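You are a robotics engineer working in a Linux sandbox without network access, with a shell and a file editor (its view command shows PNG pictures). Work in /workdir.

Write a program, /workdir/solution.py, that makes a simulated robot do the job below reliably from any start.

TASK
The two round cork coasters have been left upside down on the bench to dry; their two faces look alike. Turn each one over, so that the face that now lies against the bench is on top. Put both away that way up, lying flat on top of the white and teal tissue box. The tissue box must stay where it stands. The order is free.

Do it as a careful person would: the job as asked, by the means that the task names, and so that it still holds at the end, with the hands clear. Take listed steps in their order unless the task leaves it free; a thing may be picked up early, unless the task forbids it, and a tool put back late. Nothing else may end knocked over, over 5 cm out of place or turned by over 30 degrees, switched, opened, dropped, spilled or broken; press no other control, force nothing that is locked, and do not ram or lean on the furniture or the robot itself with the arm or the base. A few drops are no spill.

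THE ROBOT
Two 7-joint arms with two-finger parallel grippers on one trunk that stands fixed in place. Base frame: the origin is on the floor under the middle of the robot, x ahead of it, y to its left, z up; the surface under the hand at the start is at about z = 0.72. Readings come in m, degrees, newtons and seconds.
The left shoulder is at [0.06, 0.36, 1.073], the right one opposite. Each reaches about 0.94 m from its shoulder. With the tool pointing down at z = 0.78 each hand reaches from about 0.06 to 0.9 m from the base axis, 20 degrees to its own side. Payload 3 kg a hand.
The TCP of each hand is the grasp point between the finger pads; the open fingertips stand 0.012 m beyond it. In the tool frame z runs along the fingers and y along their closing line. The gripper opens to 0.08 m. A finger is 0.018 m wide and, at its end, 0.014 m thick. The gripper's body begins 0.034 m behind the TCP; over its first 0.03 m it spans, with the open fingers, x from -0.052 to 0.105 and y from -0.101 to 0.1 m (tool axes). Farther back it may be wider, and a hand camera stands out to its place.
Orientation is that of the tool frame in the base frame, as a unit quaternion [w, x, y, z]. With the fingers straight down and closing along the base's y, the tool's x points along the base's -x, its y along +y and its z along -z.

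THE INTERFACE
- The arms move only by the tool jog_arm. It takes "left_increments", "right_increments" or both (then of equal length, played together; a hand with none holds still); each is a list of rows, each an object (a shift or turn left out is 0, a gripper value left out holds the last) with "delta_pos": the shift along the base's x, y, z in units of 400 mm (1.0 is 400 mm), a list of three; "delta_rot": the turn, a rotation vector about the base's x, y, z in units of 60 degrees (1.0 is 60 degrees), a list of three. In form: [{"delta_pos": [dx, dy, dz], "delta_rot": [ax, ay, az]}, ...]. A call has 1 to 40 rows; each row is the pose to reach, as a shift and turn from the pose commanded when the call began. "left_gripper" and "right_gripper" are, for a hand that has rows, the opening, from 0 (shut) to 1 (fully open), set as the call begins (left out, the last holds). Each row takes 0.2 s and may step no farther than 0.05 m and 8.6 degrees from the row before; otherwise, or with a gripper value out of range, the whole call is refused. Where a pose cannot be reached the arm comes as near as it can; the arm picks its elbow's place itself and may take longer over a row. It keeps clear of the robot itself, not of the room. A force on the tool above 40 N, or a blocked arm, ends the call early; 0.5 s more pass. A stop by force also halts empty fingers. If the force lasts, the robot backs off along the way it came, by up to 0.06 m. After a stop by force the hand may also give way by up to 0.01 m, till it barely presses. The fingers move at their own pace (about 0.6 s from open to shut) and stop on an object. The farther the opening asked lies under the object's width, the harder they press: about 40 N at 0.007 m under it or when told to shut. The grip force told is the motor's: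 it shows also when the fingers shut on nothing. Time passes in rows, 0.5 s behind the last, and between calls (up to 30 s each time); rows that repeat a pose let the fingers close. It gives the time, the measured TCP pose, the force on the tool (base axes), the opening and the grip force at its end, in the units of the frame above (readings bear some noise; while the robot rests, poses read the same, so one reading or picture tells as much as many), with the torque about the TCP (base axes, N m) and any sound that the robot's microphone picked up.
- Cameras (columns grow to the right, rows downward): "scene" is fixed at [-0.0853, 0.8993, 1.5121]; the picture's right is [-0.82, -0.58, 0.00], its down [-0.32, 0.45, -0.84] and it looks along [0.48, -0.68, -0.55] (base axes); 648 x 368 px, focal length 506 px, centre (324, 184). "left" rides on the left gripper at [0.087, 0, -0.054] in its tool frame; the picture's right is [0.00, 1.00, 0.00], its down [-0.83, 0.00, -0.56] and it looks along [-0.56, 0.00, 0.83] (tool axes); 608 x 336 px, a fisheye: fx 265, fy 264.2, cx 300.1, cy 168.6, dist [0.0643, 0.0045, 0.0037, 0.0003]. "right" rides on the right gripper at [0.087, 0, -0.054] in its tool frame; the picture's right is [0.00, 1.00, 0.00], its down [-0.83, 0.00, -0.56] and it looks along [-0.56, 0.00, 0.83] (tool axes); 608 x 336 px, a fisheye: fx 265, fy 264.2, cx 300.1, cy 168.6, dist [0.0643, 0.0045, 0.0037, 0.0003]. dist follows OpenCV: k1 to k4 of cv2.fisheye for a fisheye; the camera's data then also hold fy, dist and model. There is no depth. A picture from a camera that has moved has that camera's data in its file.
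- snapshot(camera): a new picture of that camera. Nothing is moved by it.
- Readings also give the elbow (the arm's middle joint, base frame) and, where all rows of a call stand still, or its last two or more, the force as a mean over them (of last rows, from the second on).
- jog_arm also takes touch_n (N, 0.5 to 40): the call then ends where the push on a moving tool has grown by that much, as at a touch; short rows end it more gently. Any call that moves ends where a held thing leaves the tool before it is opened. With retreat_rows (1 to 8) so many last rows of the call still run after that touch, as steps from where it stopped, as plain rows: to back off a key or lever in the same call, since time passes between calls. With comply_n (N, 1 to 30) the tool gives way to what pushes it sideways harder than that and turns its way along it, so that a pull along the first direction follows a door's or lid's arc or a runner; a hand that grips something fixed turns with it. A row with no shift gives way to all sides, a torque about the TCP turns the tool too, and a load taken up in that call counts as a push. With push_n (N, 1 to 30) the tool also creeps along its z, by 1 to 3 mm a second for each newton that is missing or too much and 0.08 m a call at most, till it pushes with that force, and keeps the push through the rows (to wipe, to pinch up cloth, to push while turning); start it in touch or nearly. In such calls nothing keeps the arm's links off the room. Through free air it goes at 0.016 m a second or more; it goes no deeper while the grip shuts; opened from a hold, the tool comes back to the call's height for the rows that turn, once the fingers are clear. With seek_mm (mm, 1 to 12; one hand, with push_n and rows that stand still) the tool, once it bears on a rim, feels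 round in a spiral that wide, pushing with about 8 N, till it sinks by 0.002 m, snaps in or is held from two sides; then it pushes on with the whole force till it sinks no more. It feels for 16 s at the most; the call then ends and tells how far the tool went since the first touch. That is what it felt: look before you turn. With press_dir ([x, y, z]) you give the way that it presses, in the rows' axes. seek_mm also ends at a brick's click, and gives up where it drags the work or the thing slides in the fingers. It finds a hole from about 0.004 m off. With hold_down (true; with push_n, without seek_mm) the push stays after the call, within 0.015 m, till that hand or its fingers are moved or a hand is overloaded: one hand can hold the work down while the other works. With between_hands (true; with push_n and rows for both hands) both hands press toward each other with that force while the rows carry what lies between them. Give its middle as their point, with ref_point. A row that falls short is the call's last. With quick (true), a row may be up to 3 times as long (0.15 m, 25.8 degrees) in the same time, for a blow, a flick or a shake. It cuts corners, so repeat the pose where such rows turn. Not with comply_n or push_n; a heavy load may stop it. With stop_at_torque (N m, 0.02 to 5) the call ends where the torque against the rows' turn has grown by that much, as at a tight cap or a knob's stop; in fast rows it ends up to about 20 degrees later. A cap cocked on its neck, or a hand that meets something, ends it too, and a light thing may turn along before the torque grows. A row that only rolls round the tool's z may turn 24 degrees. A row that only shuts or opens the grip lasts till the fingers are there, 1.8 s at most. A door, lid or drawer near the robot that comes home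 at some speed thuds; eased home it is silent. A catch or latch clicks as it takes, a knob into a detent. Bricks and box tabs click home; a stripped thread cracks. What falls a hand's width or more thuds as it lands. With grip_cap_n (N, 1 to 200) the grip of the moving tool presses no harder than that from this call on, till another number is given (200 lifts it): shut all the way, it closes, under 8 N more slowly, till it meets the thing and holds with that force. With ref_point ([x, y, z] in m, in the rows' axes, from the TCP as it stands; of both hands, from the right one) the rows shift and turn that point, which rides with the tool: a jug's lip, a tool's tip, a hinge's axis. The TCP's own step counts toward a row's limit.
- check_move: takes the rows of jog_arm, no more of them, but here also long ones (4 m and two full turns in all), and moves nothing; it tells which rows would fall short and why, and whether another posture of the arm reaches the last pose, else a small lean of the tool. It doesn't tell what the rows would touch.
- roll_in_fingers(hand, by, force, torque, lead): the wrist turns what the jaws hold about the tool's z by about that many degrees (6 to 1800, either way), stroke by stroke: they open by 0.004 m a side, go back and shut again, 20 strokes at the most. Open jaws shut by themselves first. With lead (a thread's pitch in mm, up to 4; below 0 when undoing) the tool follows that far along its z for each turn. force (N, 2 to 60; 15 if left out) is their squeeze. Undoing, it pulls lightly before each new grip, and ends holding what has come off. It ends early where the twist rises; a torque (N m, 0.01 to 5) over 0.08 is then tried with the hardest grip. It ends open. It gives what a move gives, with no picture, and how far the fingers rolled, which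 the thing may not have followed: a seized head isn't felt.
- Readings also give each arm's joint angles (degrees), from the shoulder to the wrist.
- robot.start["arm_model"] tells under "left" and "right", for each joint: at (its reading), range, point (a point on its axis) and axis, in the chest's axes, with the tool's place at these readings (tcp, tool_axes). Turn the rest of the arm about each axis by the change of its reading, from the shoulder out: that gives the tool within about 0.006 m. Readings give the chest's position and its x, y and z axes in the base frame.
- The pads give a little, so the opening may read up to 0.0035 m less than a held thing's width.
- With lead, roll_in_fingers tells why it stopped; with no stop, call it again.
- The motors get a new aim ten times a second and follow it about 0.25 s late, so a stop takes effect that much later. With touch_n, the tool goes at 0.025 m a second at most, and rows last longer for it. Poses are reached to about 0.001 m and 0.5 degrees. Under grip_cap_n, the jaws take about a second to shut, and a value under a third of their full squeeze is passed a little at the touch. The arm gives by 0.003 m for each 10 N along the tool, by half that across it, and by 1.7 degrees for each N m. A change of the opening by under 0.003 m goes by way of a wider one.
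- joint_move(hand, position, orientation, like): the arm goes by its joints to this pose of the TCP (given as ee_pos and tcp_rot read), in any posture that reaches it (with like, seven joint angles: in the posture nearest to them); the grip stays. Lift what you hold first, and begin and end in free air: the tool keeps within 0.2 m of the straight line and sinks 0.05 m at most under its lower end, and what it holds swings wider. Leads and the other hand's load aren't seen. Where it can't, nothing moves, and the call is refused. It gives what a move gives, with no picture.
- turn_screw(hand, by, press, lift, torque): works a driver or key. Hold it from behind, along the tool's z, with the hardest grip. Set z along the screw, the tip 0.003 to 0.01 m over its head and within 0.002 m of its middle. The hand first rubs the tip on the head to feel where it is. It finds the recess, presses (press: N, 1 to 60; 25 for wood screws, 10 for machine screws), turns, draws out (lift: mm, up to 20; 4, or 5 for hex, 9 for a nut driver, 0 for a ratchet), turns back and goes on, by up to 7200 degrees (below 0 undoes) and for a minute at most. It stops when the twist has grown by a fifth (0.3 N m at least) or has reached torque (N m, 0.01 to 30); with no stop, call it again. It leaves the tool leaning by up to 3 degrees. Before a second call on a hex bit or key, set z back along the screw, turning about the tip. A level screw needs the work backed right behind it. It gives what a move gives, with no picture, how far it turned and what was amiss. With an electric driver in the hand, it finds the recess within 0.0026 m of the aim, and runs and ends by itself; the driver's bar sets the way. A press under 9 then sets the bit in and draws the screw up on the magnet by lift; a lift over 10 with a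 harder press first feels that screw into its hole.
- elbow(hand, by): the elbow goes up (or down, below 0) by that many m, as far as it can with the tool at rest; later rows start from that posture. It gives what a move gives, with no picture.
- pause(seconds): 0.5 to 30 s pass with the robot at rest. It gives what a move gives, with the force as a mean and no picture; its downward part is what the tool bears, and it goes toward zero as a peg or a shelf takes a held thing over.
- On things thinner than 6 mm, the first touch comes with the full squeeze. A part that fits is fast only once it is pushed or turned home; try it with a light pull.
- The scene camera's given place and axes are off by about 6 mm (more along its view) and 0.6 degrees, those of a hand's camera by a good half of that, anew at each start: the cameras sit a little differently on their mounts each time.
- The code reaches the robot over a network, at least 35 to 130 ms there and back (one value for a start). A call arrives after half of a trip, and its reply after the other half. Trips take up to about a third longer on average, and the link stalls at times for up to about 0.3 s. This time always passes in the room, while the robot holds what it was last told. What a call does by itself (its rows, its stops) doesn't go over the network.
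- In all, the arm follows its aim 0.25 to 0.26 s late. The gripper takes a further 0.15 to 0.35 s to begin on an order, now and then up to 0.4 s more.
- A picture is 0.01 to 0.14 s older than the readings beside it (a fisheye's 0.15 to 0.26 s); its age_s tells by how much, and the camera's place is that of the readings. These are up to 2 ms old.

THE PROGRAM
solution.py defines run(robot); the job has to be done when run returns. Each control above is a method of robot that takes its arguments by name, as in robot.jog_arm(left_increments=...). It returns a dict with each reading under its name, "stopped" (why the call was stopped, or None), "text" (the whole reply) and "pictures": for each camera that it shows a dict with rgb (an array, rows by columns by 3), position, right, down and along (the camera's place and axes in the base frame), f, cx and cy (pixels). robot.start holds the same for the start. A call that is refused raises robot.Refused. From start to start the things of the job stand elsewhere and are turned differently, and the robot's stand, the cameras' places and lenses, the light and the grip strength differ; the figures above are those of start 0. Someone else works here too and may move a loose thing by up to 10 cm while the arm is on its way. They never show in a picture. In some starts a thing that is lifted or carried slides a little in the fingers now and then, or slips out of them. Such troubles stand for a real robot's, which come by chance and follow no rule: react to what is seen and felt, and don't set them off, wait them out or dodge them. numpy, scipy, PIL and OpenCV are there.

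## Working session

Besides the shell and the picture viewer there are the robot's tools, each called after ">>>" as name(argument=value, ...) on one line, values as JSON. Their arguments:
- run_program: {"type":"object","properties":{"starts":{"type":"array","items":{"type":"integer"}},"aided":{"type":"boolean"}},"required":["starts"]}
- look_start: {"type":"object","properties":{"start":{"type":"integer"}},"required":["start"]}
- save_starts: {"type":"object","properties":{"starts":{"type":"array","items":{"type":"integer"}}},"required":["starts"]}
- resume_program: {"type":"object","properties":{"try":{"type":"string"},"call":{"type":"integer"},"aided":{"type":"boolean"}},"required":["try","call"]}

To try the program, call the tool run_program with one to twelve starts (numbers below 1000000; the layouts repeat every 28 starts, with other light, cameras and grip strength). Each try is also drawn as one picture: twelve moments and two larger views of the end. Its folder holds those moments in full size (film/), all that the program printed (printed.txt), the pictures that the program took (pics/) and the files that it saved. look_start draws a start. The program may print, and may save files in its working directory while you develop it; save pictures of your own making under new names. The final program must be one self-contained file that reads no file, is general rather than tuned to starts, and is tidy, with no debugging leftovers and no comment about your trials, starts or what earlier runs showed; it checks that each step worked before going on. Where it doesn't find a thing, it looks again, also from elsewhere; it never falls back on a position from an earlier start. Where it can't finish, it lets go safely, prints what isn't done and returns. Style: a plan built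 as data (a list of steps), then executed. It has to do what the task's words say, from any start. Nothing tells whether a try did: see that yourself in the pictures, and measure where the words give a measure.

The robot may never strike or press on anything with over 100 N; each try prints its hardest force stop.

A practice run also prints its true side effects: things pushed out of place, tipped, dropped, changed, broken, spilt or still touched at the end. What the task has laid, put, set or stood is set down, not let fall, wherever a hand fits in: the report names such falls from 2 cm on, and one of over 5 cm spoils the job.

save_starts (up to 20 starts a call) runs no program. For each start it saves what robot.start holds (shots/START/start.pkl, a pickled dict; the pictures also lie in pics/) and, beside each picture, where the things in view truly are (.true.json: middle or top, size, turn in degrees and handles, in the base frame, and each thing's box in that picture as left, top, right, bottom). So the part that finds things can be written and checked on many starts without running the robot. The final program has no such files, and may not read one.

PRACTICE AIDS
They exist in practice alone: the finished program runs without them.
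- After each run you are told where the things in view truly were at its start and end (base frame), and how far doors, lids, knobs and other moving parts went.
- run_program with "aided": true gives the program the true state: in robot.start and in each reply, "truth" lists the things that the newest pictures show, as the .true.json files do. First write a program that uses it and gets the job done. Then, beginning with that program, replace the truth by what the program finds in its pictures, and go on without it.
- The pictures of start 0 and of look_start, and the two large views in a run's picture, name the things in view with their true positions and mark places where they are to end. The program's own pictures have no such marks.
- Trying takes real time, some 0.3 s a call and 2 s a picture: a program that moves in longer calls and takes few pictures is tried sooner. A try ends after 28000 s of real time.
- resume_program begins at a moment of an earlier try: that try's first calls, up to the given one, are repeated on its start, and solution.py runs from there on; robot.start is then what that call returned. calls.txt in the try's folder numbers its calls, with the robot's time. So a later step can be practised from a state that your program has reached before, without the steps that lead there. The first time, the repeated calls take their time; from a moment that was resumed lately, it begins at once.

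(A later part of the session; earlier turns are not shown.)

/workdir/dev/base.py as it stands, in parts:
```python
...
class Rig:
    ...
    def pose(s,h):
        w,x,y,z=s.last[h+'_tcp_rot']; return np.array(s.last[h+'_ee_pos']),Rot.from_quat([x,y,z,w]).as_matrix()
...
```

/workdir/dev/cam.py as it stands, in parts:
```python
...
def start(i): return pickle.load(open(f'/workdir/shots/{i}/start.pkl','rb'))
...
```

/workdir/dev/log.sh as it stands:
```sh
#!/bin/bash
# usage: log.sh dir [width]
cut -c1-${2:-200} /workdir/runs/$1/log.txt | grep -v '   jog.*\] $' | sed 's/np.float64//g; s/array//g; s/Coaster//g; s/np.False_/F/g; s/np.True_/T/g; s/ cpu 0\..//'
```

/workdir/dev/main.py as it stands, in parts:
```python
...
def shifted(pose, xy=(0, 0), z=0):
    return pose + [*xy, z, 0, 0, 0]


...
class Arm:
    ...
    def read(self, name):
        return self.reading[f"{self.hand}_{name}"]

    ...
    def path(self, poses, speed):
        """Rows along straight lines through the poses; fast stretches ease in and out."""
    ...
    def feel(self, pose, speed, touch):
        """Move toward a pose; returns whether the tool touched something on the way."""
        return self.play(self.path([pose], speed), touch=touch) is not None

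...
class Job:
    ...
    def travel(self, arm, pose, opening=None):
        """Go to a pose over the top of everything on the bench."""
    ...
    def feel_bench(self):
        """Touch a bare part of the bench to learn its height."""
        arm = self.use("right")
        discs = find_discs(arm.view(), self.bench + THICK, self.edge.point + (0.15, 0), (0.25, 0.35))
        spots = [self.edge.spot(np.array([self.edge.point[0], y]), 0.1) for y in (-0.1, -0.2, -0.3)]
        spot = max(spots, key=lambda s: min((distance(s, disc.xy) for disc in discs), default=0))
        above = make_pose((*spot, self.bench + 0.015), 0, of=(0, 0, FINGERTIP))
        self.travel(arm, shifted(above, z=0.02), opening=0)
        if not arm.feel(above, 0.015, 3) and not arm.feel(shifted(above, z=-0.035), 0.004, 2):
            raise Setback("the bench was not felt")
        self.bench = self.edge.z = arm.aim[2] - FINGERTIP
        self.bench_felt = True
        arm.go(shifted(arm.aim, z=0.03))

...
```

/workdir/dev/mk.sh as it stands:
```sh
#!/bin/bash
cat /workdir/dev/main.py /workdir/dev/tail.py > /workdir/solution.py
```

```bash
cd /workdir/runs; for d in 01*; do grep -m1 -A5 'STEP feel_bench' $d/log.txt | grep '!!' | cut -c1-230 | sed "s/^/$d /"; done; python -c "
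import sys; sys.path.insert(0,'/workdir/dev'); import cam; print(cam.start(0)['arm_model']['right']['range'])"
```

```text
010_start0 [ 11   29.0]    jog right 40 [0.4765, -0.2988, 0.7324] w 0.0004 F [0.1, 0.6, -0.5] q [8, 28, 0, 148, -2, 4, 10] !!["stopped in row 21 (right hand): the force on the tool changed by as much as was asked; the commanded pose now lies
011_start0 [  7   17.5]    jog right 40 [0.4778, -0.2999, 0.7325] w 0.0001 F [0.2, 0.2, 0.5] q [7, 28, 0, 148, -2, 5, 10] !!["stopped in row 20 (right hand): the force on the tool changed by as much as was asked; the commanded pose now lies 
011_start11 [  7   18.4]    jog right 40 [0.5299, -0.298, 0.7322] w 0.0 F [0.6, -0.9, 0.0] q [6, 31, 1, 138, -2, 11, 9] !!["stopped in row 21 (right hand): the force on the tool changed by as much as was asked; the commanded pose now lies on 
012_start21 [  7   17.4]    jog right 40 [0.5747, -0.3013, 0.7322] w 0.0 F [0.5, 0.4, 0.3] q [6, 34, 0, 130, 0, 16, 7] !!["stopped in row 21 (right hand): the force on the tool changed by as much as was asked; the commanded pose now lies on t
012_start23 [  7   16.6]    jog right 40 [0.4812, -0.299, 0.7325] w 0.0 F [-0.4, -0.6, 0.4] q [7, 28, 1, 147, -2, 5, 10] !!["stopped in row 21 (right hand): the force on the tool changed by as much as was asked; the commanded pose now lies on
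012_start6 [  7   17.1]    jog right 40 [0.5293, -0.2992, 0.7323] w 0.0 F [-0.1, -0.3, 0.1] q [9, 31, -1, 138, 4, 11, 4] !!["stopped in row 21 (right hand): the force on the tool changed by as much as was asked; the commanded pose now lies o
012_start8 [  7   16.5]    jog right 40 [0.5785, -0.2997, 0.7323] w 0.0001 F [-0.6, 0.9, -0.1] q [5, 35, 1, 129, -3, 16, 9] !!["stopped in row 22 (right hand): the force on the tool changed by as much as was asked; the commanded pose now lie
013_start12 [  7   16.8]    jog right 40 [0.5359, -0.2992, 0.7325] w 0.0001 F [0.2, -0.1, -0.3] q [7, 31, 0, 137, 0, 12, 7] !!["stopped in row 22 (right hand): the force on the tool changed by as much as was asked; the commanded pose now lies
013_start13 [  7   16.2]    jog right 40 [0.5756, -0.3, 0.7323] w 0.0 F [-0.4, -0.3, -0.1] q [8, 35, -1, 130, 2, 16, 5] !!["stopped in row 21 (right hand): the force on the tool changed by as much as was asked; the commanded pose now lies on 
013_start14 [  7   16.3]    jog right 40 [0.5249, -0.2998, 0.7323] w 0.0002 F [0.3, -0.4, 0.7] q [8, 31, 0, 139, 0, 10, 8] !!["stopped in row 21 (right hand): the force on the tool changed by as much as was asked; the commanded pose now lies 
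013_start19 [  7   16.5]    jog right 40 [0.5278, -0.2991, 0.7323] w 0.0 F [-0.1, 0.0, -0.5] q [8, 31, 0, 139, 1, 11, 7] !!["stopped in row 21 (right hand): the force on the tool changed by as much as was asked; the commanded pose now lies on
013_start25 [  7   16.6]    jog right 40 [0.4809, -0.2989, 0.7324] w 0.0001 F [0.3, 0.0, -0.1] q [9, 28, 0, 147, 0, 6, 8] !!["stopped in row 21 (right hand): the force on the tool changed by as much as was asked; the commanded pose now lies o
013_start4 [  7   16.4]    jog right 40 [0.4759, -0.2983, 0.7323] w 0.0139 F [-0.9, -0.3, 0.0] q [8, 27, 0, 148, 2, 5, 7] !!['stopped in row 21 (right hand): the force on the tool passed its limit at 40 N (the readings are from after the sto
013_start5 [  7   16.0]    jog right 40 [0.4782, -0.3001, 0.7322] w 0.0001 F [0.0, -1.0, 0.2] q [11, 28, -2, 148, 6, 5, 4] !!["stopped in row 20 (right hand): the force on the tool changed by as much as was asked; the commanded pose now lies
013_start8 [  7   17.1]    jog right 40 [0.575, -0.3015, 0.7321] w 0.0 F [-0.3, 0.1, -0.1] q [5, 34, 1, 130, -3, 16, 9] !!["stopped in row 21 (right hand): the force on the tool changed by as much as was asked; the commanded pose now lies on
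[[-164.0, 164.0], [-99.0, 99.0], [-164.0, 164.0], [6.0, 174.0], [-164.0, 164.0], [-33.0, 179.0], [-209.0, 119.0]]
```

View /workdir/runs/013_start4/film.png

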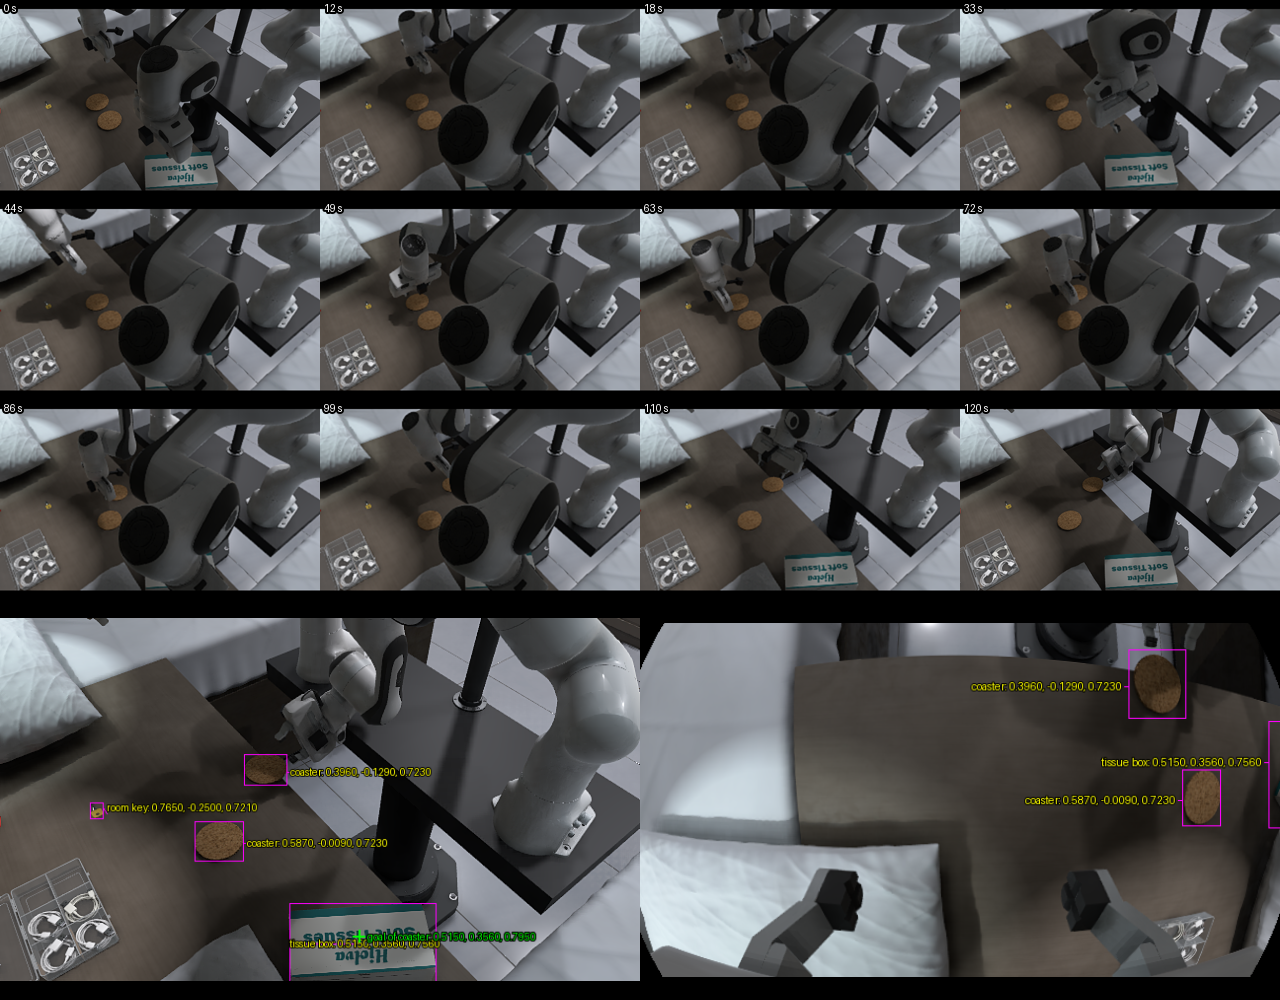

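```bash
cd /workdir/dev; python - <<'E'
s=open('main.py').read()
a='''        self.travel(arm, shifted(above, z=0.02), opening=0)
        if not arm.feel(above, 0.015, 3) and not arm.feel(shifted(above, z=-0.035), 0.004, 2):'''
b='''        self.travel(arm, shifted(above, z=0.02), opening=0.2)
        if not arm.feel(above, 0.01, 3) and not arm.feel(shifted(above, z=-0.035), 0.002, 2):'''
assert a in s
open('main.py','w').write(s.replace(a,b))
E
./mk.sh
```

```text
(no output)
```

>>> run_program(starts=[8,12,13,14,19,25], aided=true)

```text
start 8: the program ran to its end; ended at 267 s after 123 calls; force stops 0; side effects: none; picture: runs/014_start8/film.png
truly, at the start (base frame, m): coaster middle [0.687, 0.041, 0.723], turned -90.0 degrees; tissue box middle [0.573, 0.232, 0.756], turned -127.0 degrees; coaster middle [0.682, -0.08, 0.723], turned -90.0 degrees; room key middle [0.865, -0.2, 0.721], turned -90.0 degrees; right bench drawer middle [0.694, -0.349, 0.593], slid to 0.0 (shut 0.0, open 0.36); left bench drawer middle [0.694, 0.248, 0.593], slid to 0.0 (shut 0.0, open 0.36)
truly, at the end (base frame, m): coaster middle [0.69, 0.04, 0.723], turned -89.0 degrees; tissue box middle [0.573, 0.232, 0.756], turned -127.0 degrees; coaster middle [0.598, 0.084, 0.723], turned 112.0 degrees
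truly, parts that move: right bench drawer slides from 0 (shut) to 360 (open) mm: 0 at the start, 0 to 0 on the way, 0 at the end; left bench drawer slides from 0 (shut) to 360 (open) mm: 0 at the start, 0 to 0 on the way, 0 at the end
Setback: a coaster is not where it should be.
Setback: there is no room to push a coaster.
Setback: there is no room to push a coaster.
Setback: there is no room to push a coaster.
Setback: there is no room to push a coaster.
Not done: the coasters are not both seen lying turned over on the box.
time 267.2 calls 123

start 12: the program ran to its end; ended at 458 s after 185 calls; force stops 1, the hardest at 40 N; side effects: tissue box was pushed out of place; picture: runs/014_start12/film.png
truly, at the start (base frame, m): coaster middle [0.637, -0.009, 0.723], turned -90.0 degrees; tissue box middle [0.531, 0.266, 0.756], turned -70.0 degrees; coaster middle [0.632, -0.13, 0.723], turned -90.0 degrees; room key middle [0.815, -0.25, 0.721], turned -90.0 degrees; left bench drawer middle [0.644, 0.198, 0.593], slid to 0.0 (shut 0.0, open 0.36)
truly, at the end (base frame, m): coaster middle [0.464, -0.177, 0.768], turned -37.0 degrees; tissue box middle [0.535, -0.126, 0.756], turned -92.0 degrees; coaster middle [0.535, -0.069, 0.795], turned 175.0 degrees; room key middle [0.815, -0.25, 0.721], turned -90.0 degrees; left white pillow middle [0.926, 0.561, 0.792]
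truly, parts that move: left bench drawer slides from 0 (shut) to 360 (open) mm: 0 at the start, 0 to 0 on the way, 0 at the end; right bench drawer slides from 0 (shut) to 360 (open) mm: 0 at the start, 0 to 0 on the way, 0 at the end; organiser box lid turns from 0 (shut) to 200 (open) degrees: 188.4 at the start, 188.4 to 188.4 on the way, 188.4 at the end
Setback: a coaster has been moved.
Setback: the left arm was stopped (stopped in row 20 (left hand): the held thing left the tool; the commanded pose is now the measured one).
Setback: the tissue box is not where it was.
Setback: the left arm was stopped (stopped in row 5 (left hand): the force on the tool passed its limit at 40 N (the readings are from after the stop); the commanded pose is now the measured one).
Not done: 1 coaster(s) not found on the bench or the box.
time 457.8 calls 185

start 13: the program ran to its end; ended at 595 s after 254 calls; force stops 0; side effects: tissue box was pushed out of place; picture: runs/014_start13/film.png
truly, at the start (base frame, m): coaster middle [0.687, 0.041, 0.723], turned -90.0 degrees; tissue box middle [0.588, 0.247, 0.756], turned 104.0 degrees; coaster middle [0.682, -0.08, 0.723], turned -90.0 degrees; room key middle [0.865, -0.2, 0.721], turned -90.0 degrees
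truly, at the end (base frame, m): 
truly, parts that move: right bench drawer slides from 0 (shut) to 360 (open) mm: 0 at the start, 0 to 0 on the way, 0 at the end; left bench drawer slides from 0 (shut) to 360 (open) mm: 0 at the start, 0 to 0 on the way, 0 at the end
Setback: the tissue box is not where it was.
Setback: the left arm was stopped (stopped in row 23 (left hand): the held thing left the tool; the commanded pose is now the measured one).
Setback: a coaster has been moved.
Setback: a coaster has been moved.
Setback: a coaster has been moved.
Not done: the coasters are not both seen lying turned over on the box.
time 595.0 calls 254

start 14: the program ran to its end; ended at 367 s after 154 calls; force stops 0; side effects: none; picture: runs/014_start14/film.png
truly, at the start (base frame, m): coaster middle [0.637, -0.009, 0.723], turned -90.0 degrees; tissue box middle [0.562, 0.235, 0.756], turned 24.0 degrees; coaster middle [0.632, -0.13, 0.723], turned -90.0 degrees; room key middle [0.815, -0.25, 0.721], turned -90.0 degrees; left white pillow middle [0.926, 0.561, 0.792]; coiled ivory cable small plug middle [0.893, -0.035, 0.732], turned -177.0 degrees
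truly, at the end (base frame, m): coaster middle [0.51, 0.212, 0.795], turned 116.0 degrees; tissue box middle [0.562, 0.235, 0.756], turned 24.0 degrees; coaster middle [0.612, 0.258, 0.795], turned 115.0 degrees; room key middle [0.815, -0.25, 0.721], turned -90.0 degrees; left white pillow middle [0.926, 0.561, 0.792]
truly, parts that move: right bench drawer slides from 0 (shut) to 360 (open) mm: 0 at the start, 0 to 0 on the way, 0 at the end; left bench drawer slides from 0 (shut) to 360 (open) mm: 0 at the start, 0 to 0 on the way, 0 at the end
Setback: a coaster has been moved.
Both coasters lie turned over on the tissue box.
time 367.0 calls 154

start 19: the program ran to its end; ended at 360 s after 156 calls; force stops 0; side effects: none; picture: runs/014_start19/film.png
truly, at the start (base frame, m): coaster middle [0.637, -0.009, 0.723], turned -90.0 degrees; tissue box middle [0.549, 0.397, 0.756], turned 129.0 degrees; coaster middle [0.632, -0.13, 0.723], turned -90.0 degrees; room key middle [0.815, -0.25, 0.721], turned -90.0 degrees; left bench drawer middle [0.644, 0.198, 0.593], slid to 0.0 (shut 0.0, open 0.36)
truly, at the end (base frame, m): coaster middle [0.584, 0.355, 0.795], turned -149.0 degrees; tissue box middle [0.549, 0.398, 0.756], turned 129.0 degrees; coaster middle [0.513, 0.443, 0.795], turned -143.0 degrees; room key middle [0.815, -0.25, 0.721], turned -90.0 degrees; left white pillow middle [0.926, 0.561, 0.792]
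truly, parts that move: left bench drawer slides from 0 (shut) to 360 (open) mm: 0 at the start, 0 to 0 on the way, 0 at the end; right bench drawer slides from 0 (shut) to 360 (open) mm: 0 at the start, 0 to 0 on the way, 0 at the end
Setback: a coaster has been moved.
Both coasters lie turned over on the tissue box.
time 360.3 calls 156

start 25: the program ran to its end; ended at 349 s after 146 calls; force stops 0; side effects: none; picture: runs/014_start25/film.png
truly, at the start (base frame, m): coaster middle [0.587, -0.009, 0.723], turned -90.0 degrees; tissue box middle [0.482, 0.178, 0.756], turned -159.0 degrees; coaster middle [0.582, -0.13, 0.723], turned -90.0 degrees; room key middle [0.765, -0.25, 0.721], turned -90.0 degrees; left bench drawer middle [0.594, 0.198, 0.593], slid to 0.0 (shut 0.0, open 0.36); front left coiled white cable wide plug middle [0.851, 0.05, 0.735], turned 25.0 degrees; coiled ivory cable small plug middle [0.843, -0.035, 0.732], turned -177.0 degrees; front left coiled white cable small plug middle [0.88, 0.066, 0.733], turned 40.0 degrees; front left coiled white cable middle [0.869, 0.045, 0.727]; coiled ivory cable middle [0.867, -0.018, 0.727]; left white pillow middle [0.876, 0.561, 0.792]
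truly, at the end (base frame, m): coaster middle [0.432, 0.157, 0.795], turned -155.0 degrees; tissue box middle [0.481, 0.181, 0.756], turned -160.0 degrees; coaster middle [0.537, 0.2, 0.795], turned -162.0 degrees; left white pillow middle [0.876, 0.561, 0.792]; room key middle [0.765, -0.25, 0.721], turned -90.0 degrees
truly, parts that move: left bench drawer slides from 0 (shut) to 360 (open) mm: 0 at the start, 0 to 0 on the way, 0 at the end; right bench drawer slides from 0 (shut) to 360 (open) mm: 0 at the start, 0 to 0 on the way, 0 at the end; organiser box lid turns from 0 (shut) to 200 (open) degrees: 188.4 at the start, 188.4 to 188.4 on the way, 188.4 at the end
Setback: a coaster has been moved.
Both coasters lie turned over on the tissue box.
time 349.1 calls 146
```

```bash
cd /workdir/dev; grep -n -A200 'STEP pinch' ../runs/014_start12/log.txt | sed 's/np.float64//g; s/array//g; s/Coaster//g; s/np.False_/F/g; s/np.True_/T/g' | cut -c1-210 | awk '/STEP lay_on_box/{c++} c>=1' | head -75
```

```text
107-[ 66  154.2] STEP lay_on_box [(xy=([ 0.4469, -0.1545]), on_box=False, turned=True), ([0.5138, 0.3194])]
108-[ 67  162.7]    jog left 39 [0.5728, 0.1533, 0.8496] w 0.0053 F [0.6, -1.1, -1.5] q [19, 59, 25, 74, -50, 119, 70] 
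109-[ 68  165.1]    jog left 9 [0.5736, 0.1537, 0.8309] w 0.0053 F [0.6, -0.5, 0.6] q [19, 61, 24, 72, -50, 118, 71] 
110-[ 69  165.1]    same_print 0.61 cpu 0.0
111-[ 69  165.1]    held_middle (([-0.0047,  0.    ,  0.0363]), 'true', ([-0.0015, -0.0002,  0.0333])) cpu 0.0
112-[ 70  166.4]    jog left 3 [0.5686, 0.1513, 0.8315] w 0.0053 F [-0.4, -0.9, -0.2] q [19, 61, 24, 73, -50, 118, 72] 
113-[ 71  168.2]    jog left 6 [0.5681, 0.1515, 0.8256] w 0.0053 F [0.1, -0.9, 0.8] q [20, 61, 24, 73, -50, 118, 72] 
114-[ 72  169.6]    jog left 2 [0.568, 0.1515, 0.8256] w 0.0247 F [0.3, -0.9, -0.1] q [20, 61, 24, 73, -50, 118, 72] 
115-[ 73  170.9]    jog left 2 [0.568, 0.1515, 0.8256] w 0.0477 F [0.1, -0.3, -0.7] q [20, 61, 24, 73, -50, 118, 72] 
116-[ 74  172.4]    jog left 2 [0.568, 0.1515, 0.8256] w 0.0795 F [0.0, 0.5, 0.0] q [20, 61, 24, 73, -50, 118, 72] 
117-[ 75  174.8]    jog left 9 [0.5832, 0.1095, 0.8197] w 0.0795 F [-0.4, -0.3, 1.2] q [26, 70, 22, 56, -50, 123, 67] 
118-[ 75  174.8]   truth [([0.637, -0.009, 0.723], 180), ([0.561, 0.176, 0.795], 0)]
119-[ 75  174.8] STEP sight [(xy=([0.5639, 0.1786]), on_box=True, turned=True)]
120-[ 76  180.2]    jog left 24 [0.5973, 0.1779, 0.9113] w 0.0795 F [0.8, 0.1, 0.1] q [-28, 37, 51, 106, -22, 71, 33] 
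121-[ 77  180.2]    find_discs ['[0.5623 0.175 ] sc 0.997 sh 0.91 err [ 1.3 -1. ]'] cpu 0.1
122-[ 77  180.2]   truth [([0.637, -0.009, 0.723], 180), ([0.561, 0.176, 0.795], 0)]
123-[ 77  180.2] STEP slide [(xy=([0.5623, 0.175 ]), on_box=True, turned=True), ([0.5138, 0.3194]), 0.003]
124-[ 77  180.2]   PUSH left 0.6 [0.5623 0.175 ] -> [0.5138 0.3194] [-71.4439   0.       0.    ]
125-[ 78  185.6]    jog left 23 [0.5825, 0.1156, 0.8365] w 0.0478 F [0.4, -0.8, 0.9] q [-29, 44, 55, 118, -51, 47, -13] 
126-[ 79  185.6]    confirm [0.5606 0.176 ] sc 1.008 sh 0.58 err [-0.4  0. ] vs [0.5623 0.175 ]
127-[ 80  188.7]    jog left 12 [0.5819, 0.115, 0.8062] w 0.0478 F [0.2, -0.1, -1.1] q [-26, 46, 51, 117, -54, 44, -12] 
128-[ 81  188.7]    confirm [0.5607 0.1752] sc 1.003 sh 0.62 err [-0.3 -0.8] vs [0.5623 0.175 ]
129-[ 82  196.4]    jog left 35 [0.5297, 0.27, 0.8068] w 0.0478 F [0.8, 0.5, 0.9] q [-50, 35, 54, 136, -56, 35, -22] 
130-[ 83  198.0]    jog left 5 [0.532, 0.2649, 0.8197] w 0.0478 F [-0.7, -0.4, 0.1] q [-51, 34, 57, 137, -53, 36, -23] 
131-[ 84  203.2]    jog left 23 [0.547, 0.3194, 0.9115] w 0.0793 F [0.0, -0.4, -0.6] q [-51, 24, 57, 123, -20, 66, 19] 
132-[ 85  203.2]    find_discs ['[0.5142 0.319 ] sc 0.997 sh 0.88 err [ 1.2 -1. ]'] cpu 0.1
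133-[ 85  203.2]   truth [([0.637, -0.009, 0.723], 180), ([0.513, 0.32, 0.795], 0)]
134-[ 85  203.2] STEP sight [(xy=([ 0.6372, -0.0095]), on_box=False, turned=F)]
135-[ 86  205.4]    jog left 7 [0.5467, 0.3196, 0.94] w 0.0793 F [0.0, 0.2, 0.6] q [-54, 21, 61, 122, -17, 69, 17] 
136-[ 87  208.0]    jog left JM [0.5797, 0.4597, 1.0404] [-9, 14, 0, 103, -4, 88, -9] 
137-[ 88  212.3]    jog right 19 [0.6718, -0.0101, 0.8399] w 0.0798 F [0.0, 0.1, -0.1] q [20, 57, 11, 63, 0, 78, 28] 
138-[ 89  212.3]    find_discs ['[ 0.6371 -0.0095] sc 1.002 sh 1.00 err [ 0.1 -0.5]'] cpu 0.0
139-[ 89  212.3]   truth [([0.637, -0.009, 0.723], 180), ([0.513, 0.32, 0.795], 0)]
140-[ 89  212.3] STEP bring_near_ledge [(xy=([ 0.6371, -0.0095]), on_box=False, turned=F)]
141-[ 89  212.3]   PUSH right 0.6 [ 0.6371 -0.0095] -> [ 0.541 -0.04 ] [17.5981  0.      0.    ]
142-[ 90  216.5]    jog right 17 [0.6961, 0.0085, 0.764] w 0.048 F [-0.3, -0.6, -0.1] q [24, 58, 9, 76, -10, 47, 18] 
143-[ 91  216.5]    confirm [ 0.6364 -0.0094] sc 0.998 sh 0.69 err [-0.6 -0.4] vs [ 0.6371 -0.0095]
144-[ 92  219.6]    jog right 12 [0.6967, 0.009, 0.7339] w 0.048 F [0.2, 0.8, -0.1] q [24, 62, 8, 73, -10, 45, 18] 
145-[ 93  219.6]    confirm [ 0.6367 -0.0094] sc 1.005 sh 0.70 err [-0.3 -0.4] vs [ 0.6371 -0.0095]
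146-[ 94  225.3]    jog right 25 [0.5905, -0.024, 0.7331] w 0.048 F [0.5, 0.8, 0.0] q [24, 46, 8, 106, -12, 29, 23] 
147-[ 95  227.0]    jog right 5 [0.5949, -0.023, 0.7471] w 0.048 F [-0.2, 0.9, 0.3] q [24, 44, 8, 106, -11, 31, 22] 
148-[ 96  231.2]    jog right 18 [0.5742, -0.0398, 0.8401] w 0.0801 F [-0.2, 0.3, 0.0] q [19, 37, 12, 99, 3, 62, 28] 
149-[ 97  231.2]    find_discs ['[ 0.5405 -0.0405] sc 1.001 sh 1.00 err [ 0.5 -0.5]'] cpu 0.0
150-[ 98  234.5]    jog right 13 [0.5264, -0.0409, 0.8342] w 0.0801 F [0.4, -0.3, -0.6] q [18, 34, 14, 106, 5, 62, 28] 
151-[ 99  234.5]    find_edge (Ledge(point=([ 0.43  , -0.0405]), inward=(0.0), z=(0.7202), approach=(0.0)), []) cpu 0.1
152-[ 99  234.5]   truth [([0.54, -0.04, 0.723], 180), ([0.513, 0.32, 0.795], 0)]
153-[ 99  234.5] STEP bring_over_ledge [(xy=([ 0.5405, -0.0405]), on_box=False, turned=F)]
154-[ 99  234.5]   PUSH right 0.6 [ 0.5405 -0.0405] -> [ 0.446  -0.0405] [0. 0. 0.]
155-[100  239.8]    jog right 21 [0.6034, -0.04, 0.7641] w 0.048 F [-0.1, 0.7, -1.3] q [25, 42, 6, 107, -7, 32, 35] 
156-[101  239.8]    confirm [ 0.5398 -0.0401] sc 0.999 sh 0.68 err [-0.2 -0.1] vs [ 0.5405 -0.0405]
157-[102  243.0]    jog right 12 [0.6033, -0.0401, 0.7343] w 0.048 F [-0.1, -0.1, 0.1] q [25, 46, 5, 105, -7, 30, 35] 
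158-[103  243.0]    confirm [ 0.5402 -0.0401] sc 1.004 sh 0.70 err [ 0.2 -0.1] vs [ 0.5405 -0.0405]
159-[104  248.3]    jog right 23 [0.4989, -0.04, 0.7342] w 0.048 F [-0.6, 0.1, -0.1] q [30, 36, 5, 125, -8, 19, 42] 
160-[105  249.9]    jog right 5 [0.5039, -0.0405, 0.7473] w 0.048 F [-0.4, 0.0, -0.2] q [30, 35, 5, 125, -8, 21, 41] 
161-[106  253.7]    jog right 16 [0.4791, -0.0406, 0.8395] w 0.0798 F [-0.4, 0.7, -0.9] q [22, 26, 13, 119, 7, 52, 29] 
162-[107  253.7]    find_discs ['[ 0.4461 -0.0408] sc 1.001 sh 1.00 err [ 0.1 -0.8]'] cpu 0.0
163-[107  253.7]   truth [([0.446, -0.04, 0.723], 180), ([0.513, 0.32, 0.795], 0)]
164:[107  253.7] STEP pinch [(xy=([ 0.4461, -0.0408]), on_box=False, turned=F)]
165-[108  256.2]    jog right 9 [0.4799, -0.0406, 0.9403] w 0.0798 F [0.7, 0.8, 0.2] q [21, 16, 14, 117, 8, 65, 30] 
166-[109  258.7]    jog right JM [0.5802, -0.4587, 1.0401] [-8, 14, -1, 103, -4, 88, -8] 
167-[110  265.7]    jog left 32 [0.4742, 0.0263, 0.9347] w 0.0793 F [0.9, -0.3, -0.7] q [18, 5, 21, 140, -65, 22, -57] 
168-[111  272.5]    jog left 31 [0.3804, -0.0411, 0.8133] w 0.0793 F [0.5, 0.1, -1.0] q [42, 31, 25, 136, -112, 76, -110] 
169-[112  275.1]    jog left 10 [0.3808, -0.0416, 0.7533] w 0.0793 F [-0.6, 0.8, -0.6] q [43, 42, 23, 132, -116, 79, -106] 
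170-[113  275.1]    confirm [ 0.4479 -0.0375] sc 0.993 sh 0.87 err [1.9 2.5] vs [ 0.4461 -0.0408]
171-[114  278.6]    jog left 14 [0.425, -0.0412, 0.7545] w 0.0793 F [0.6, -0.4, -0.6] q [41, 42, 20, 128, -120, 76, -107] 
172-[115  278.6]    confirm [ 0.4473 -0.037 ] sc 1.002 sh 0.76 err [1.3 3. ] vs [ 0.4461 -0.0408]
173-[116  280.9]    jog left 5 [0.425, -0.0412, 0.7544] w 0.0055 F [-0.1, -0.2, 0.0] q [41, 42, 20, 128, -120, 76, -107] 
174-[116  280.9]   truth [([0.457, -0.04, 0.743], 160), ([0.513, 0.32, 0.795], 0)]
175-[116  280.9] STEP lift [(xy=([ 0.4461, -0.0408]), on_box=False, turned=F)]
176-[117  285.9]    jog left 22 [0.5059, -0.041, 0.829] w 0.0055 F [0.2, 0.2, 0.5] q [34, 33, 19, 126, -122, 65, -116] 
177-[117  285.9]   truth [([0.538, -0.04, 0.817], 160), ([0.513, 0.32, 0.795], 0)]
178-[117  285.9] STEP turn_over [(xy=([ 0.4461, -0.0408]), on_box=False, turned=F)]
179-[118  290.4]    jog left 22 [0.5053, -0.0406, 0.828] w 0.0002 F [-0.5, -0.2, -0.4] q [20, 37, 33, 127, -126, 72, 10] !!['stopped in row 20 (left hand): the held thing left the tool; the commanded pose is no
180-[118  290.4] SETBACK Setback('the left arm was stopped (stopped in row 20 (left hand): the held thing left the tool; the commanded pose is now the measured one)') [([0.516, -0.113, 0.723], 180), ([0.513, 0.
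181-[118  290.4] STEP find_box []
```

View /workdir/runs/014_start12/film.png

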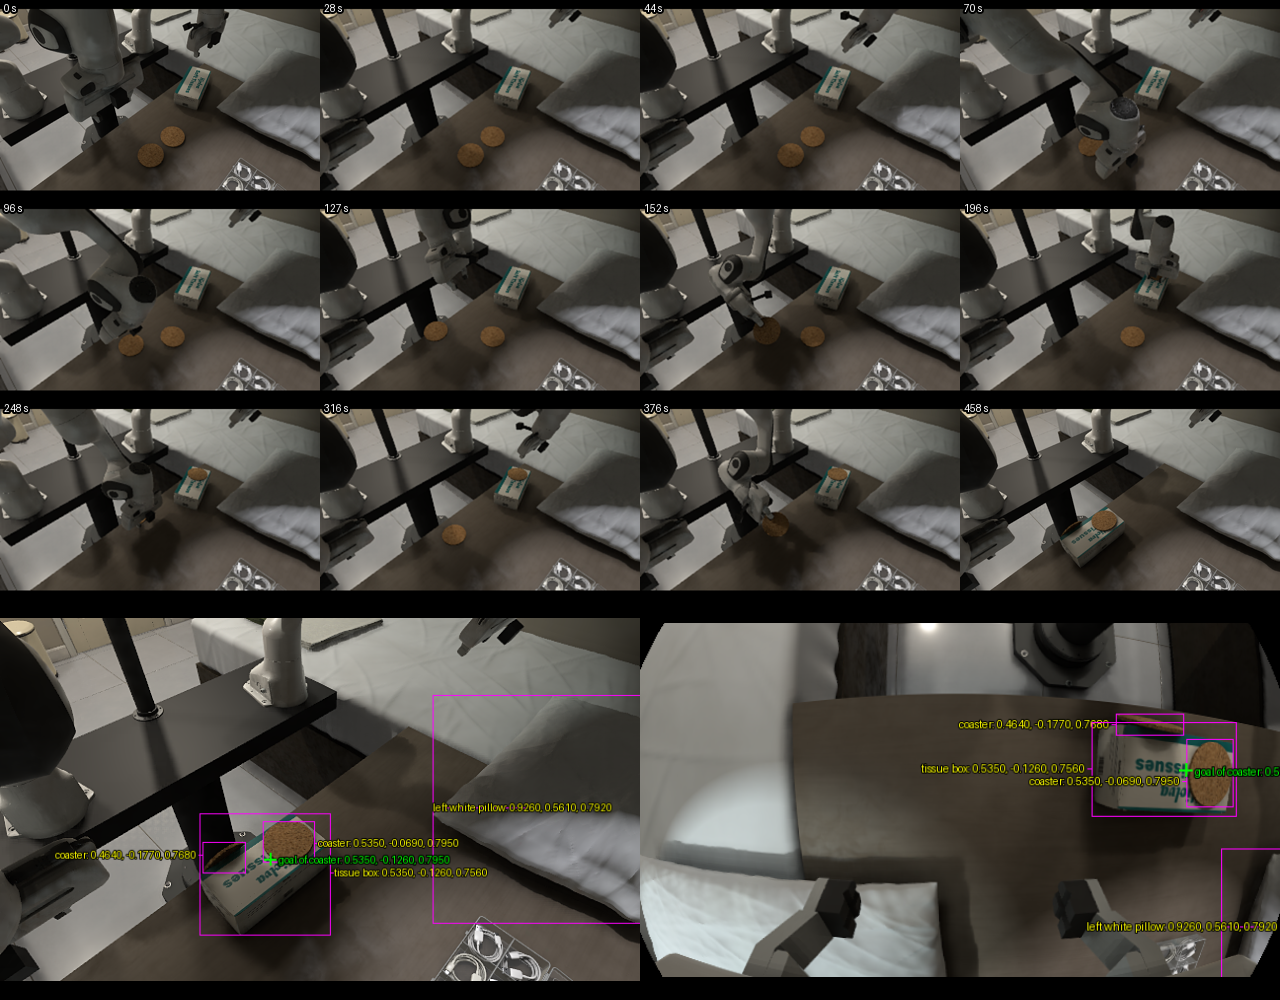

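```bash
cd /workdir/dev; cat > lg.sh <<'E'
#!/bin/bash
# lg.sh dir from_call to_call [width]
awk -v a=$2 -v b=$3 '{n=substr($0,2,3)+0} n>=a && n<=b' /workdir/runs/$1/log.txt | sed 's/np.float64//g; s/array//g; s/Coaster//g; s/np.False_/F/g; s/np.True_/T/g; s/ cpu [0-9.]*//; s/; the commanded pose.*//; s/  */ /g' | cut -c1-${4:-190}
E
chmod +x lg.sh; ./lg.sh 014_start12 158 172; echo; ./log.sh 014_start13 170 | awk '/lay_on_box/{c=1} c' | grep -v 'truth\|likeness' | head -70
```

```text
[158 401.8] jog left 34 [0.4298, -0.2305, 0.7896] w 0.0128 F [0.3, 8.5, 24.8] q [46, 58, 30, 96, -114, 83, 52] 
[159 403.4] jog left 7 [0.4279, -0.2339, 0.794] w 0.0107 F [4.3, 0.4, 15.8] q [45, 58, 31, 96, -116, 83, 52] !!['stopped in row 5 (left hand): the force on the tool passed its limit at 40 N 
[159 403.4] STEP find_box []
[160 411.9] jog left 40 [0.5877, 0.2683, 0.9983] w 0.0802 F [0.1, -0.3, -1.0] q [-38, 24, 52, 105, -11, 83, 19] 
[161 412.7] jog left 1 [0.5877, 0.2683, 0.9982] w 0.0802 F [-0.5, -0.5, 0.8] q [-38, 24, 52, 105, -11, 83, 19] 
[162 414.7] jog left 7 [0.5904, 0.2664, 1.0082] w 0.0802 F [-0.5, 0.2, 0.1] q [-37, 24, 52, 104, -12, 85, 20] 
[163 414.7] fit_box ('[0.5604 0.5309] sc 1.000 sh 0.11 err [ 25.4 656.9]', (2.4), -92.0)
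[164 417.2] jog left 8 [0.5848, 0.3208, 1.0357] w 0.0802 F [-0.2, -0.5, 0.5] q [-41, 21, 50, 102, -11, 90, 14] 
[166 421.1] jog left 16 [0.5962, -0.0452, 1.0089] w 0.0802 F [0.0, 0.3, -0.5] q [4, 49, 47, 67, -17, 94, 47] 
[167 421.1] fit_box ('[ 0.5375 -0.1255] sc 0.995 sh 0.79 err [2.5 0.5]', (87.7), -92.0)
[167 421.1] truth [([0.464, -0.177, 0.768], 74), ([0.535, -0.069, 0.795], 0)]
[167 421.1] STEP find_coasters []
[167 421.1] find_discs ['[ 0.5359 -0.0689] sc 0.992 sh 0.91 err [0.9 0.1]']
[168 423.7] jog left JM [0.5796, 0.4606, 1.0406] [-10, 14, 0, 102, -4, 89, -8] 
[169 427.5] jog right 16 [0.6206, -0.1002, 0.9847] w 0.0802 F [-0.1, 1.0, 0.6] q [14, 25, 11, 95, 2, 74, 24] 
[170 427.5] find_discs []
[171 430.2] jog right 9 [0.5056, -0.0996, 0.9755] w 0.0802 F [-0.6, -0.4, 0.1] q [14, 14, 14, 113, 8, 76, 24] 
[172 430.2] find_discs []

[ 60  142.1] STEP lay_on_box [(xy=([ 0.4967, -0.0828]), on_box=False, turned=True), ([0.574 , 0.3029])]
[ 63  149.9]    same_print 0.16
[ 63  149.9] SETBACK Setback('the tissue box is not where it was') [([0.687, 0.041, 0.723], 180), ([0.539, 0.302, 0.819], 20)]
[ 64  155.1]    jog left 23 [0.4755, -0.2009, 0.7786] w 0.0 F [-1.3, -0.2, -0.1] q [33, 61, 38, 99, -124, 82, 50] !!['stopped in row 23 (left hand): the held thing left t
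[ 64  155.1] STEP find_box []
[ 67  164.6]    fit_box ('[0.717 0.031] sc 0.998 sh 0.02 err [133. 168.]', (84.8), 101.0)
[ 71  170.9]    fit_box ('[ 0.583  -0.1354] sc 0.999 sh 0.99 err [-1.   1.6]', (100.6), 101.0)
[ 71  170.9] STEP find_coasters []
[ 71  170.9]    find_discs []
[ 74  177.2]    find_discs ['[ 0.7202 -0.0536] sc 0.990 sh 0.99 err [0.2 0.4]']
[ 76  179.8]    find_discs ['[ 0.72   -0.0536] sc 0.989 sh 0.67 err [0.  0.4]']
[ 78  183.6]    find_discs ['[ 0.719  -0.0518] sc 0.983 sh 0.81 err [-1.   2.2]']
[ 81  188.6]    find_discs ['[ 0.7195 -0.0539] sc 0.990 sh 0.66 err [-0.5  0.1]']
[ 83  191.5]    find_discs ['[ 0.7178 -0.0529] sc 0.978 sh 1.00 err [-2.2  1.1]']
[ 85  195.1]    find_discs []
[ 85  195.1] STEP check_faces []
[ 88  200.4]    find_discs ['[ 0.7213 -0.0538] sc 0.996 sh 1.00 err [1.3 0.2]']
[ 88  200.4] STEP sight [(xy=([ 0.7213, -0.0538]), on_box=False, turned=F)]
[ 89  200.4]    find_discs ['[ 0.7212 -0.0537] sc 0.996 sh 1.00 err [1.2 0.3]']
[ 89  200.4] STEP bring_near_ledge [(xy=([ 0.7212, -0.0537]), on_box=False, turned=F)]
[ 89  200.4]   PUSH right 0 [ 0.7212 -0.0537] -> [ 0.7212 -0.1637] [180.   0.   0.]
[ 92  211.1]    confirm [ 0.7188 -0.0552] sc 0.990 sh 0.83 err [-1.2 -1.2] vs [ 0.7212 -0.0537]
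[ 94  214.2]    confirm [ 0.7181 -0.0564] sc 0.996 sh 0.76 err [-1.9 -2.4] vs [ 0.7212 -0.0537]
[ 99  230.3]    find_discs ['[ 0.7208 -0.162 ] sc 0.999 sh 1.00 err [0.8 0. ]']
[ 99  230.3]   PUSH right 0 [ 0.7208 -0.162 ] -> [ 0.7208 -0.272 ] [180. -14.   0.]
[102  239.2]    confirm [ 0.718  -0.1639] sc 0.988 sh 0.78 err [-2.  -1.9] vs [ 0.7208 -0.162 ]
[104  242.2]    confirm [ 0.7128 -0.1667] sc 0.967 sh 0.51 err [-7.2 -4.7] vs [ 0.7208 -0.162 ]
[104  242.2] SETBACK Setback('a coaster has been moved') [([0.72, -0.162, 0.723], 180), ([0.52, -0.182, 0.77], 90)]
[104  242.2] STEP find_box []
[108  253.8]    fit_box ('[ 0.5835 -0.1357] sc 0.999 sh 1.00 err [-0.5  1.3]', (100.5), 101.0)
[108  253.8] STEP find_coasters []
[108  253.8]    find_discs []
[111  259.9]    find_discs ['[ 0.7197 -0.162 ] sc 0.987 sh 0.93 err [-0.3 -0. ]']
[113  262.4]    find_discs ['[ 0.7201 -0.162 ] sc 0.984 sh 0.57 err [0.1 0. ]']
[115  266.2]    find_discs ['[ 0.7197 -0.1602] sc 0.985 sh 0.71 err [-0.3  1.8]']
[118  271.1]    find_discs ['[ 0.7181 -0.1627] sc 0.962 sh 0.66 err [-1.9 -0.7]']
[120  274.1]    find_discs ['[ 0.718  -0.1611] sc 0.962 sh 0.88 err [-2.   0.9]']
[122  277.5]    find_discs []
[122  277.5] STEP check_faces []
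[125  282.4]    find_discs ['[ 0.7207 -0.162 ] sc 0.996 sh 1.00 err [0.7 0. ]']
[125  282.4] STEP sight [(xy=([ 0.7207, -0.162 ]), on_box=False, turned=F)]
[126  282.4]    find_discs ['[ 0.7208 -0.1619] sc 0.997 sh 1.00 err [0.8 0.1]']
[126  282.4] STEP bring_near_ledge [(xy=([ 0.7208, -0.1619]), on_box=False, turned=F)]
[126  282.4]   PUSH right 0 [ 0.7208 -0.1619] -> [ 0.713  -0.1909] [165.   0.   0.]
[129  293.0]    confirm [ 0.7178 -0.163 ] sc 0.988 sh 0.92 err [-2.2 -1. ] vs [ 0.7208 -0.1619]
[131  296.0]    confirm [ 0.7166 -0.1638] sc 0.992 sh 0.73 err [-3.4 -1.8] vs [ 0.7208 -0.1619]
[136  308.8]    find_discs ['[ 0.7153 -0.1915] sc 0.998 sh 1.00 err [ 1.3 -0.5]']
[136  308.8]   PUSH right 0 [ 0.7153 -0.1915] -> [ 0.723  -0.2205] [195.     -13.523   -3.6235]
[139  318.1]    confirm [ 0.7132 -0.1938] sc 0.992 sh 0.78 err [-0.8 -2.8] vs [ 0.7153 -0.1915]
[141  321.1]    confirm [ 0.7125 -0.1958] sc 1.005 sh 0.56 err [-1.5 -4.8] vs [ 0.7153 -0.1915]
[146  334.4]    find_discs ['[ 0.7217 -0.2203] sc 0.999 sh 1.00 err [ 0.7 -0.3]']
[146  334.4]   PUSH right 0 [ 0.7217 -0.2203] -> [ 0.7217 -0.2503] [180.   0.   0.]
[149  343.4]    confirm [ 0.7196 -0.2215] sc 0.991 sh 0.87 err [-1.4 -1.5] vs [ 0.7217 -0.2203]
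[151  346.5]    confirm [ 0.7182 -0.2226] sc 1.000 sh 0.78 err [-2.8 -2.6] vs [ 0.7217 -0.2203]
[156  359.5]    find_discs ['[ 0.7197 -0.25  ] sc 0.999 sh 1.00 err [ 0.7 -0. ]']
[156  359.5]   PUSH right 0 [ 0.7197 -0.25  ] -> [ 0.7119 -0.279 ] [165.   0.   0.]
[159  368.3]    confirm [ 0.7176 -0.2507] sc 0.986 sh 0.89 err [-1.4 -0.7] vs [ 0.7197 -0.25  ]
[161  371.3]    confirm [ 0.716  -0.2517] sc 0.991 sh 0.76 err [-3.  -1.7] vs [ 0.7197 -0.25  ]
[166  384.2]    find_discs ['[ 0.7144 -0.2783] sc 0.999 sh 1.00 err [ 0.4 -0.3]']
[166  384.2]   PUSH right 0 [ 0.7144 -0.2783] -> [ 0.6192 -0.3333] [120.      -7.      12.1244]
[168  391.3]    confirm [ 0.7106 -0.2769] sc 0.982 sh 0.74 err [-3.4  1.1] vs [ 0.7144 -0.2783]
[170  394.4]    confirm [ 0.7059 -0.2746] sc 0.967 sh 0.43 err [-8.1  3.4] vs [ 0.7144 -0.2783]
[170  394.4] SETBACK Setback('a coaster has been moved') [([0.714, -0.278, 0.723], 180), ([0.52, -0.182, 0.77], 90)]
[170  394.4] STEP find_box []
[174  405.0]    fit_box ('[ 0.5836 -0.1355] sc 0.998 sh 0.97 err [-0.4  1.5]', (100.5), 101.0)
[174  405.0] STEP find_coasters []
[174  405.0]    find_discs []
[177  411.6]    find_discs ['[ 0.714  -0.2796] sc 0.984 sh 0.77 err [ 0.  -1.6]']
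[179  414.2]    find_discs ['[ 0.7148 -0.2783] sc 0.974 sh 0.47 err [ 0.8 -0.3]']
[181  417.9]    find_discs ['[ 0.7137 -0.2779] sc 0.988 sh 1.00 err [-0.3  0.1]']
```

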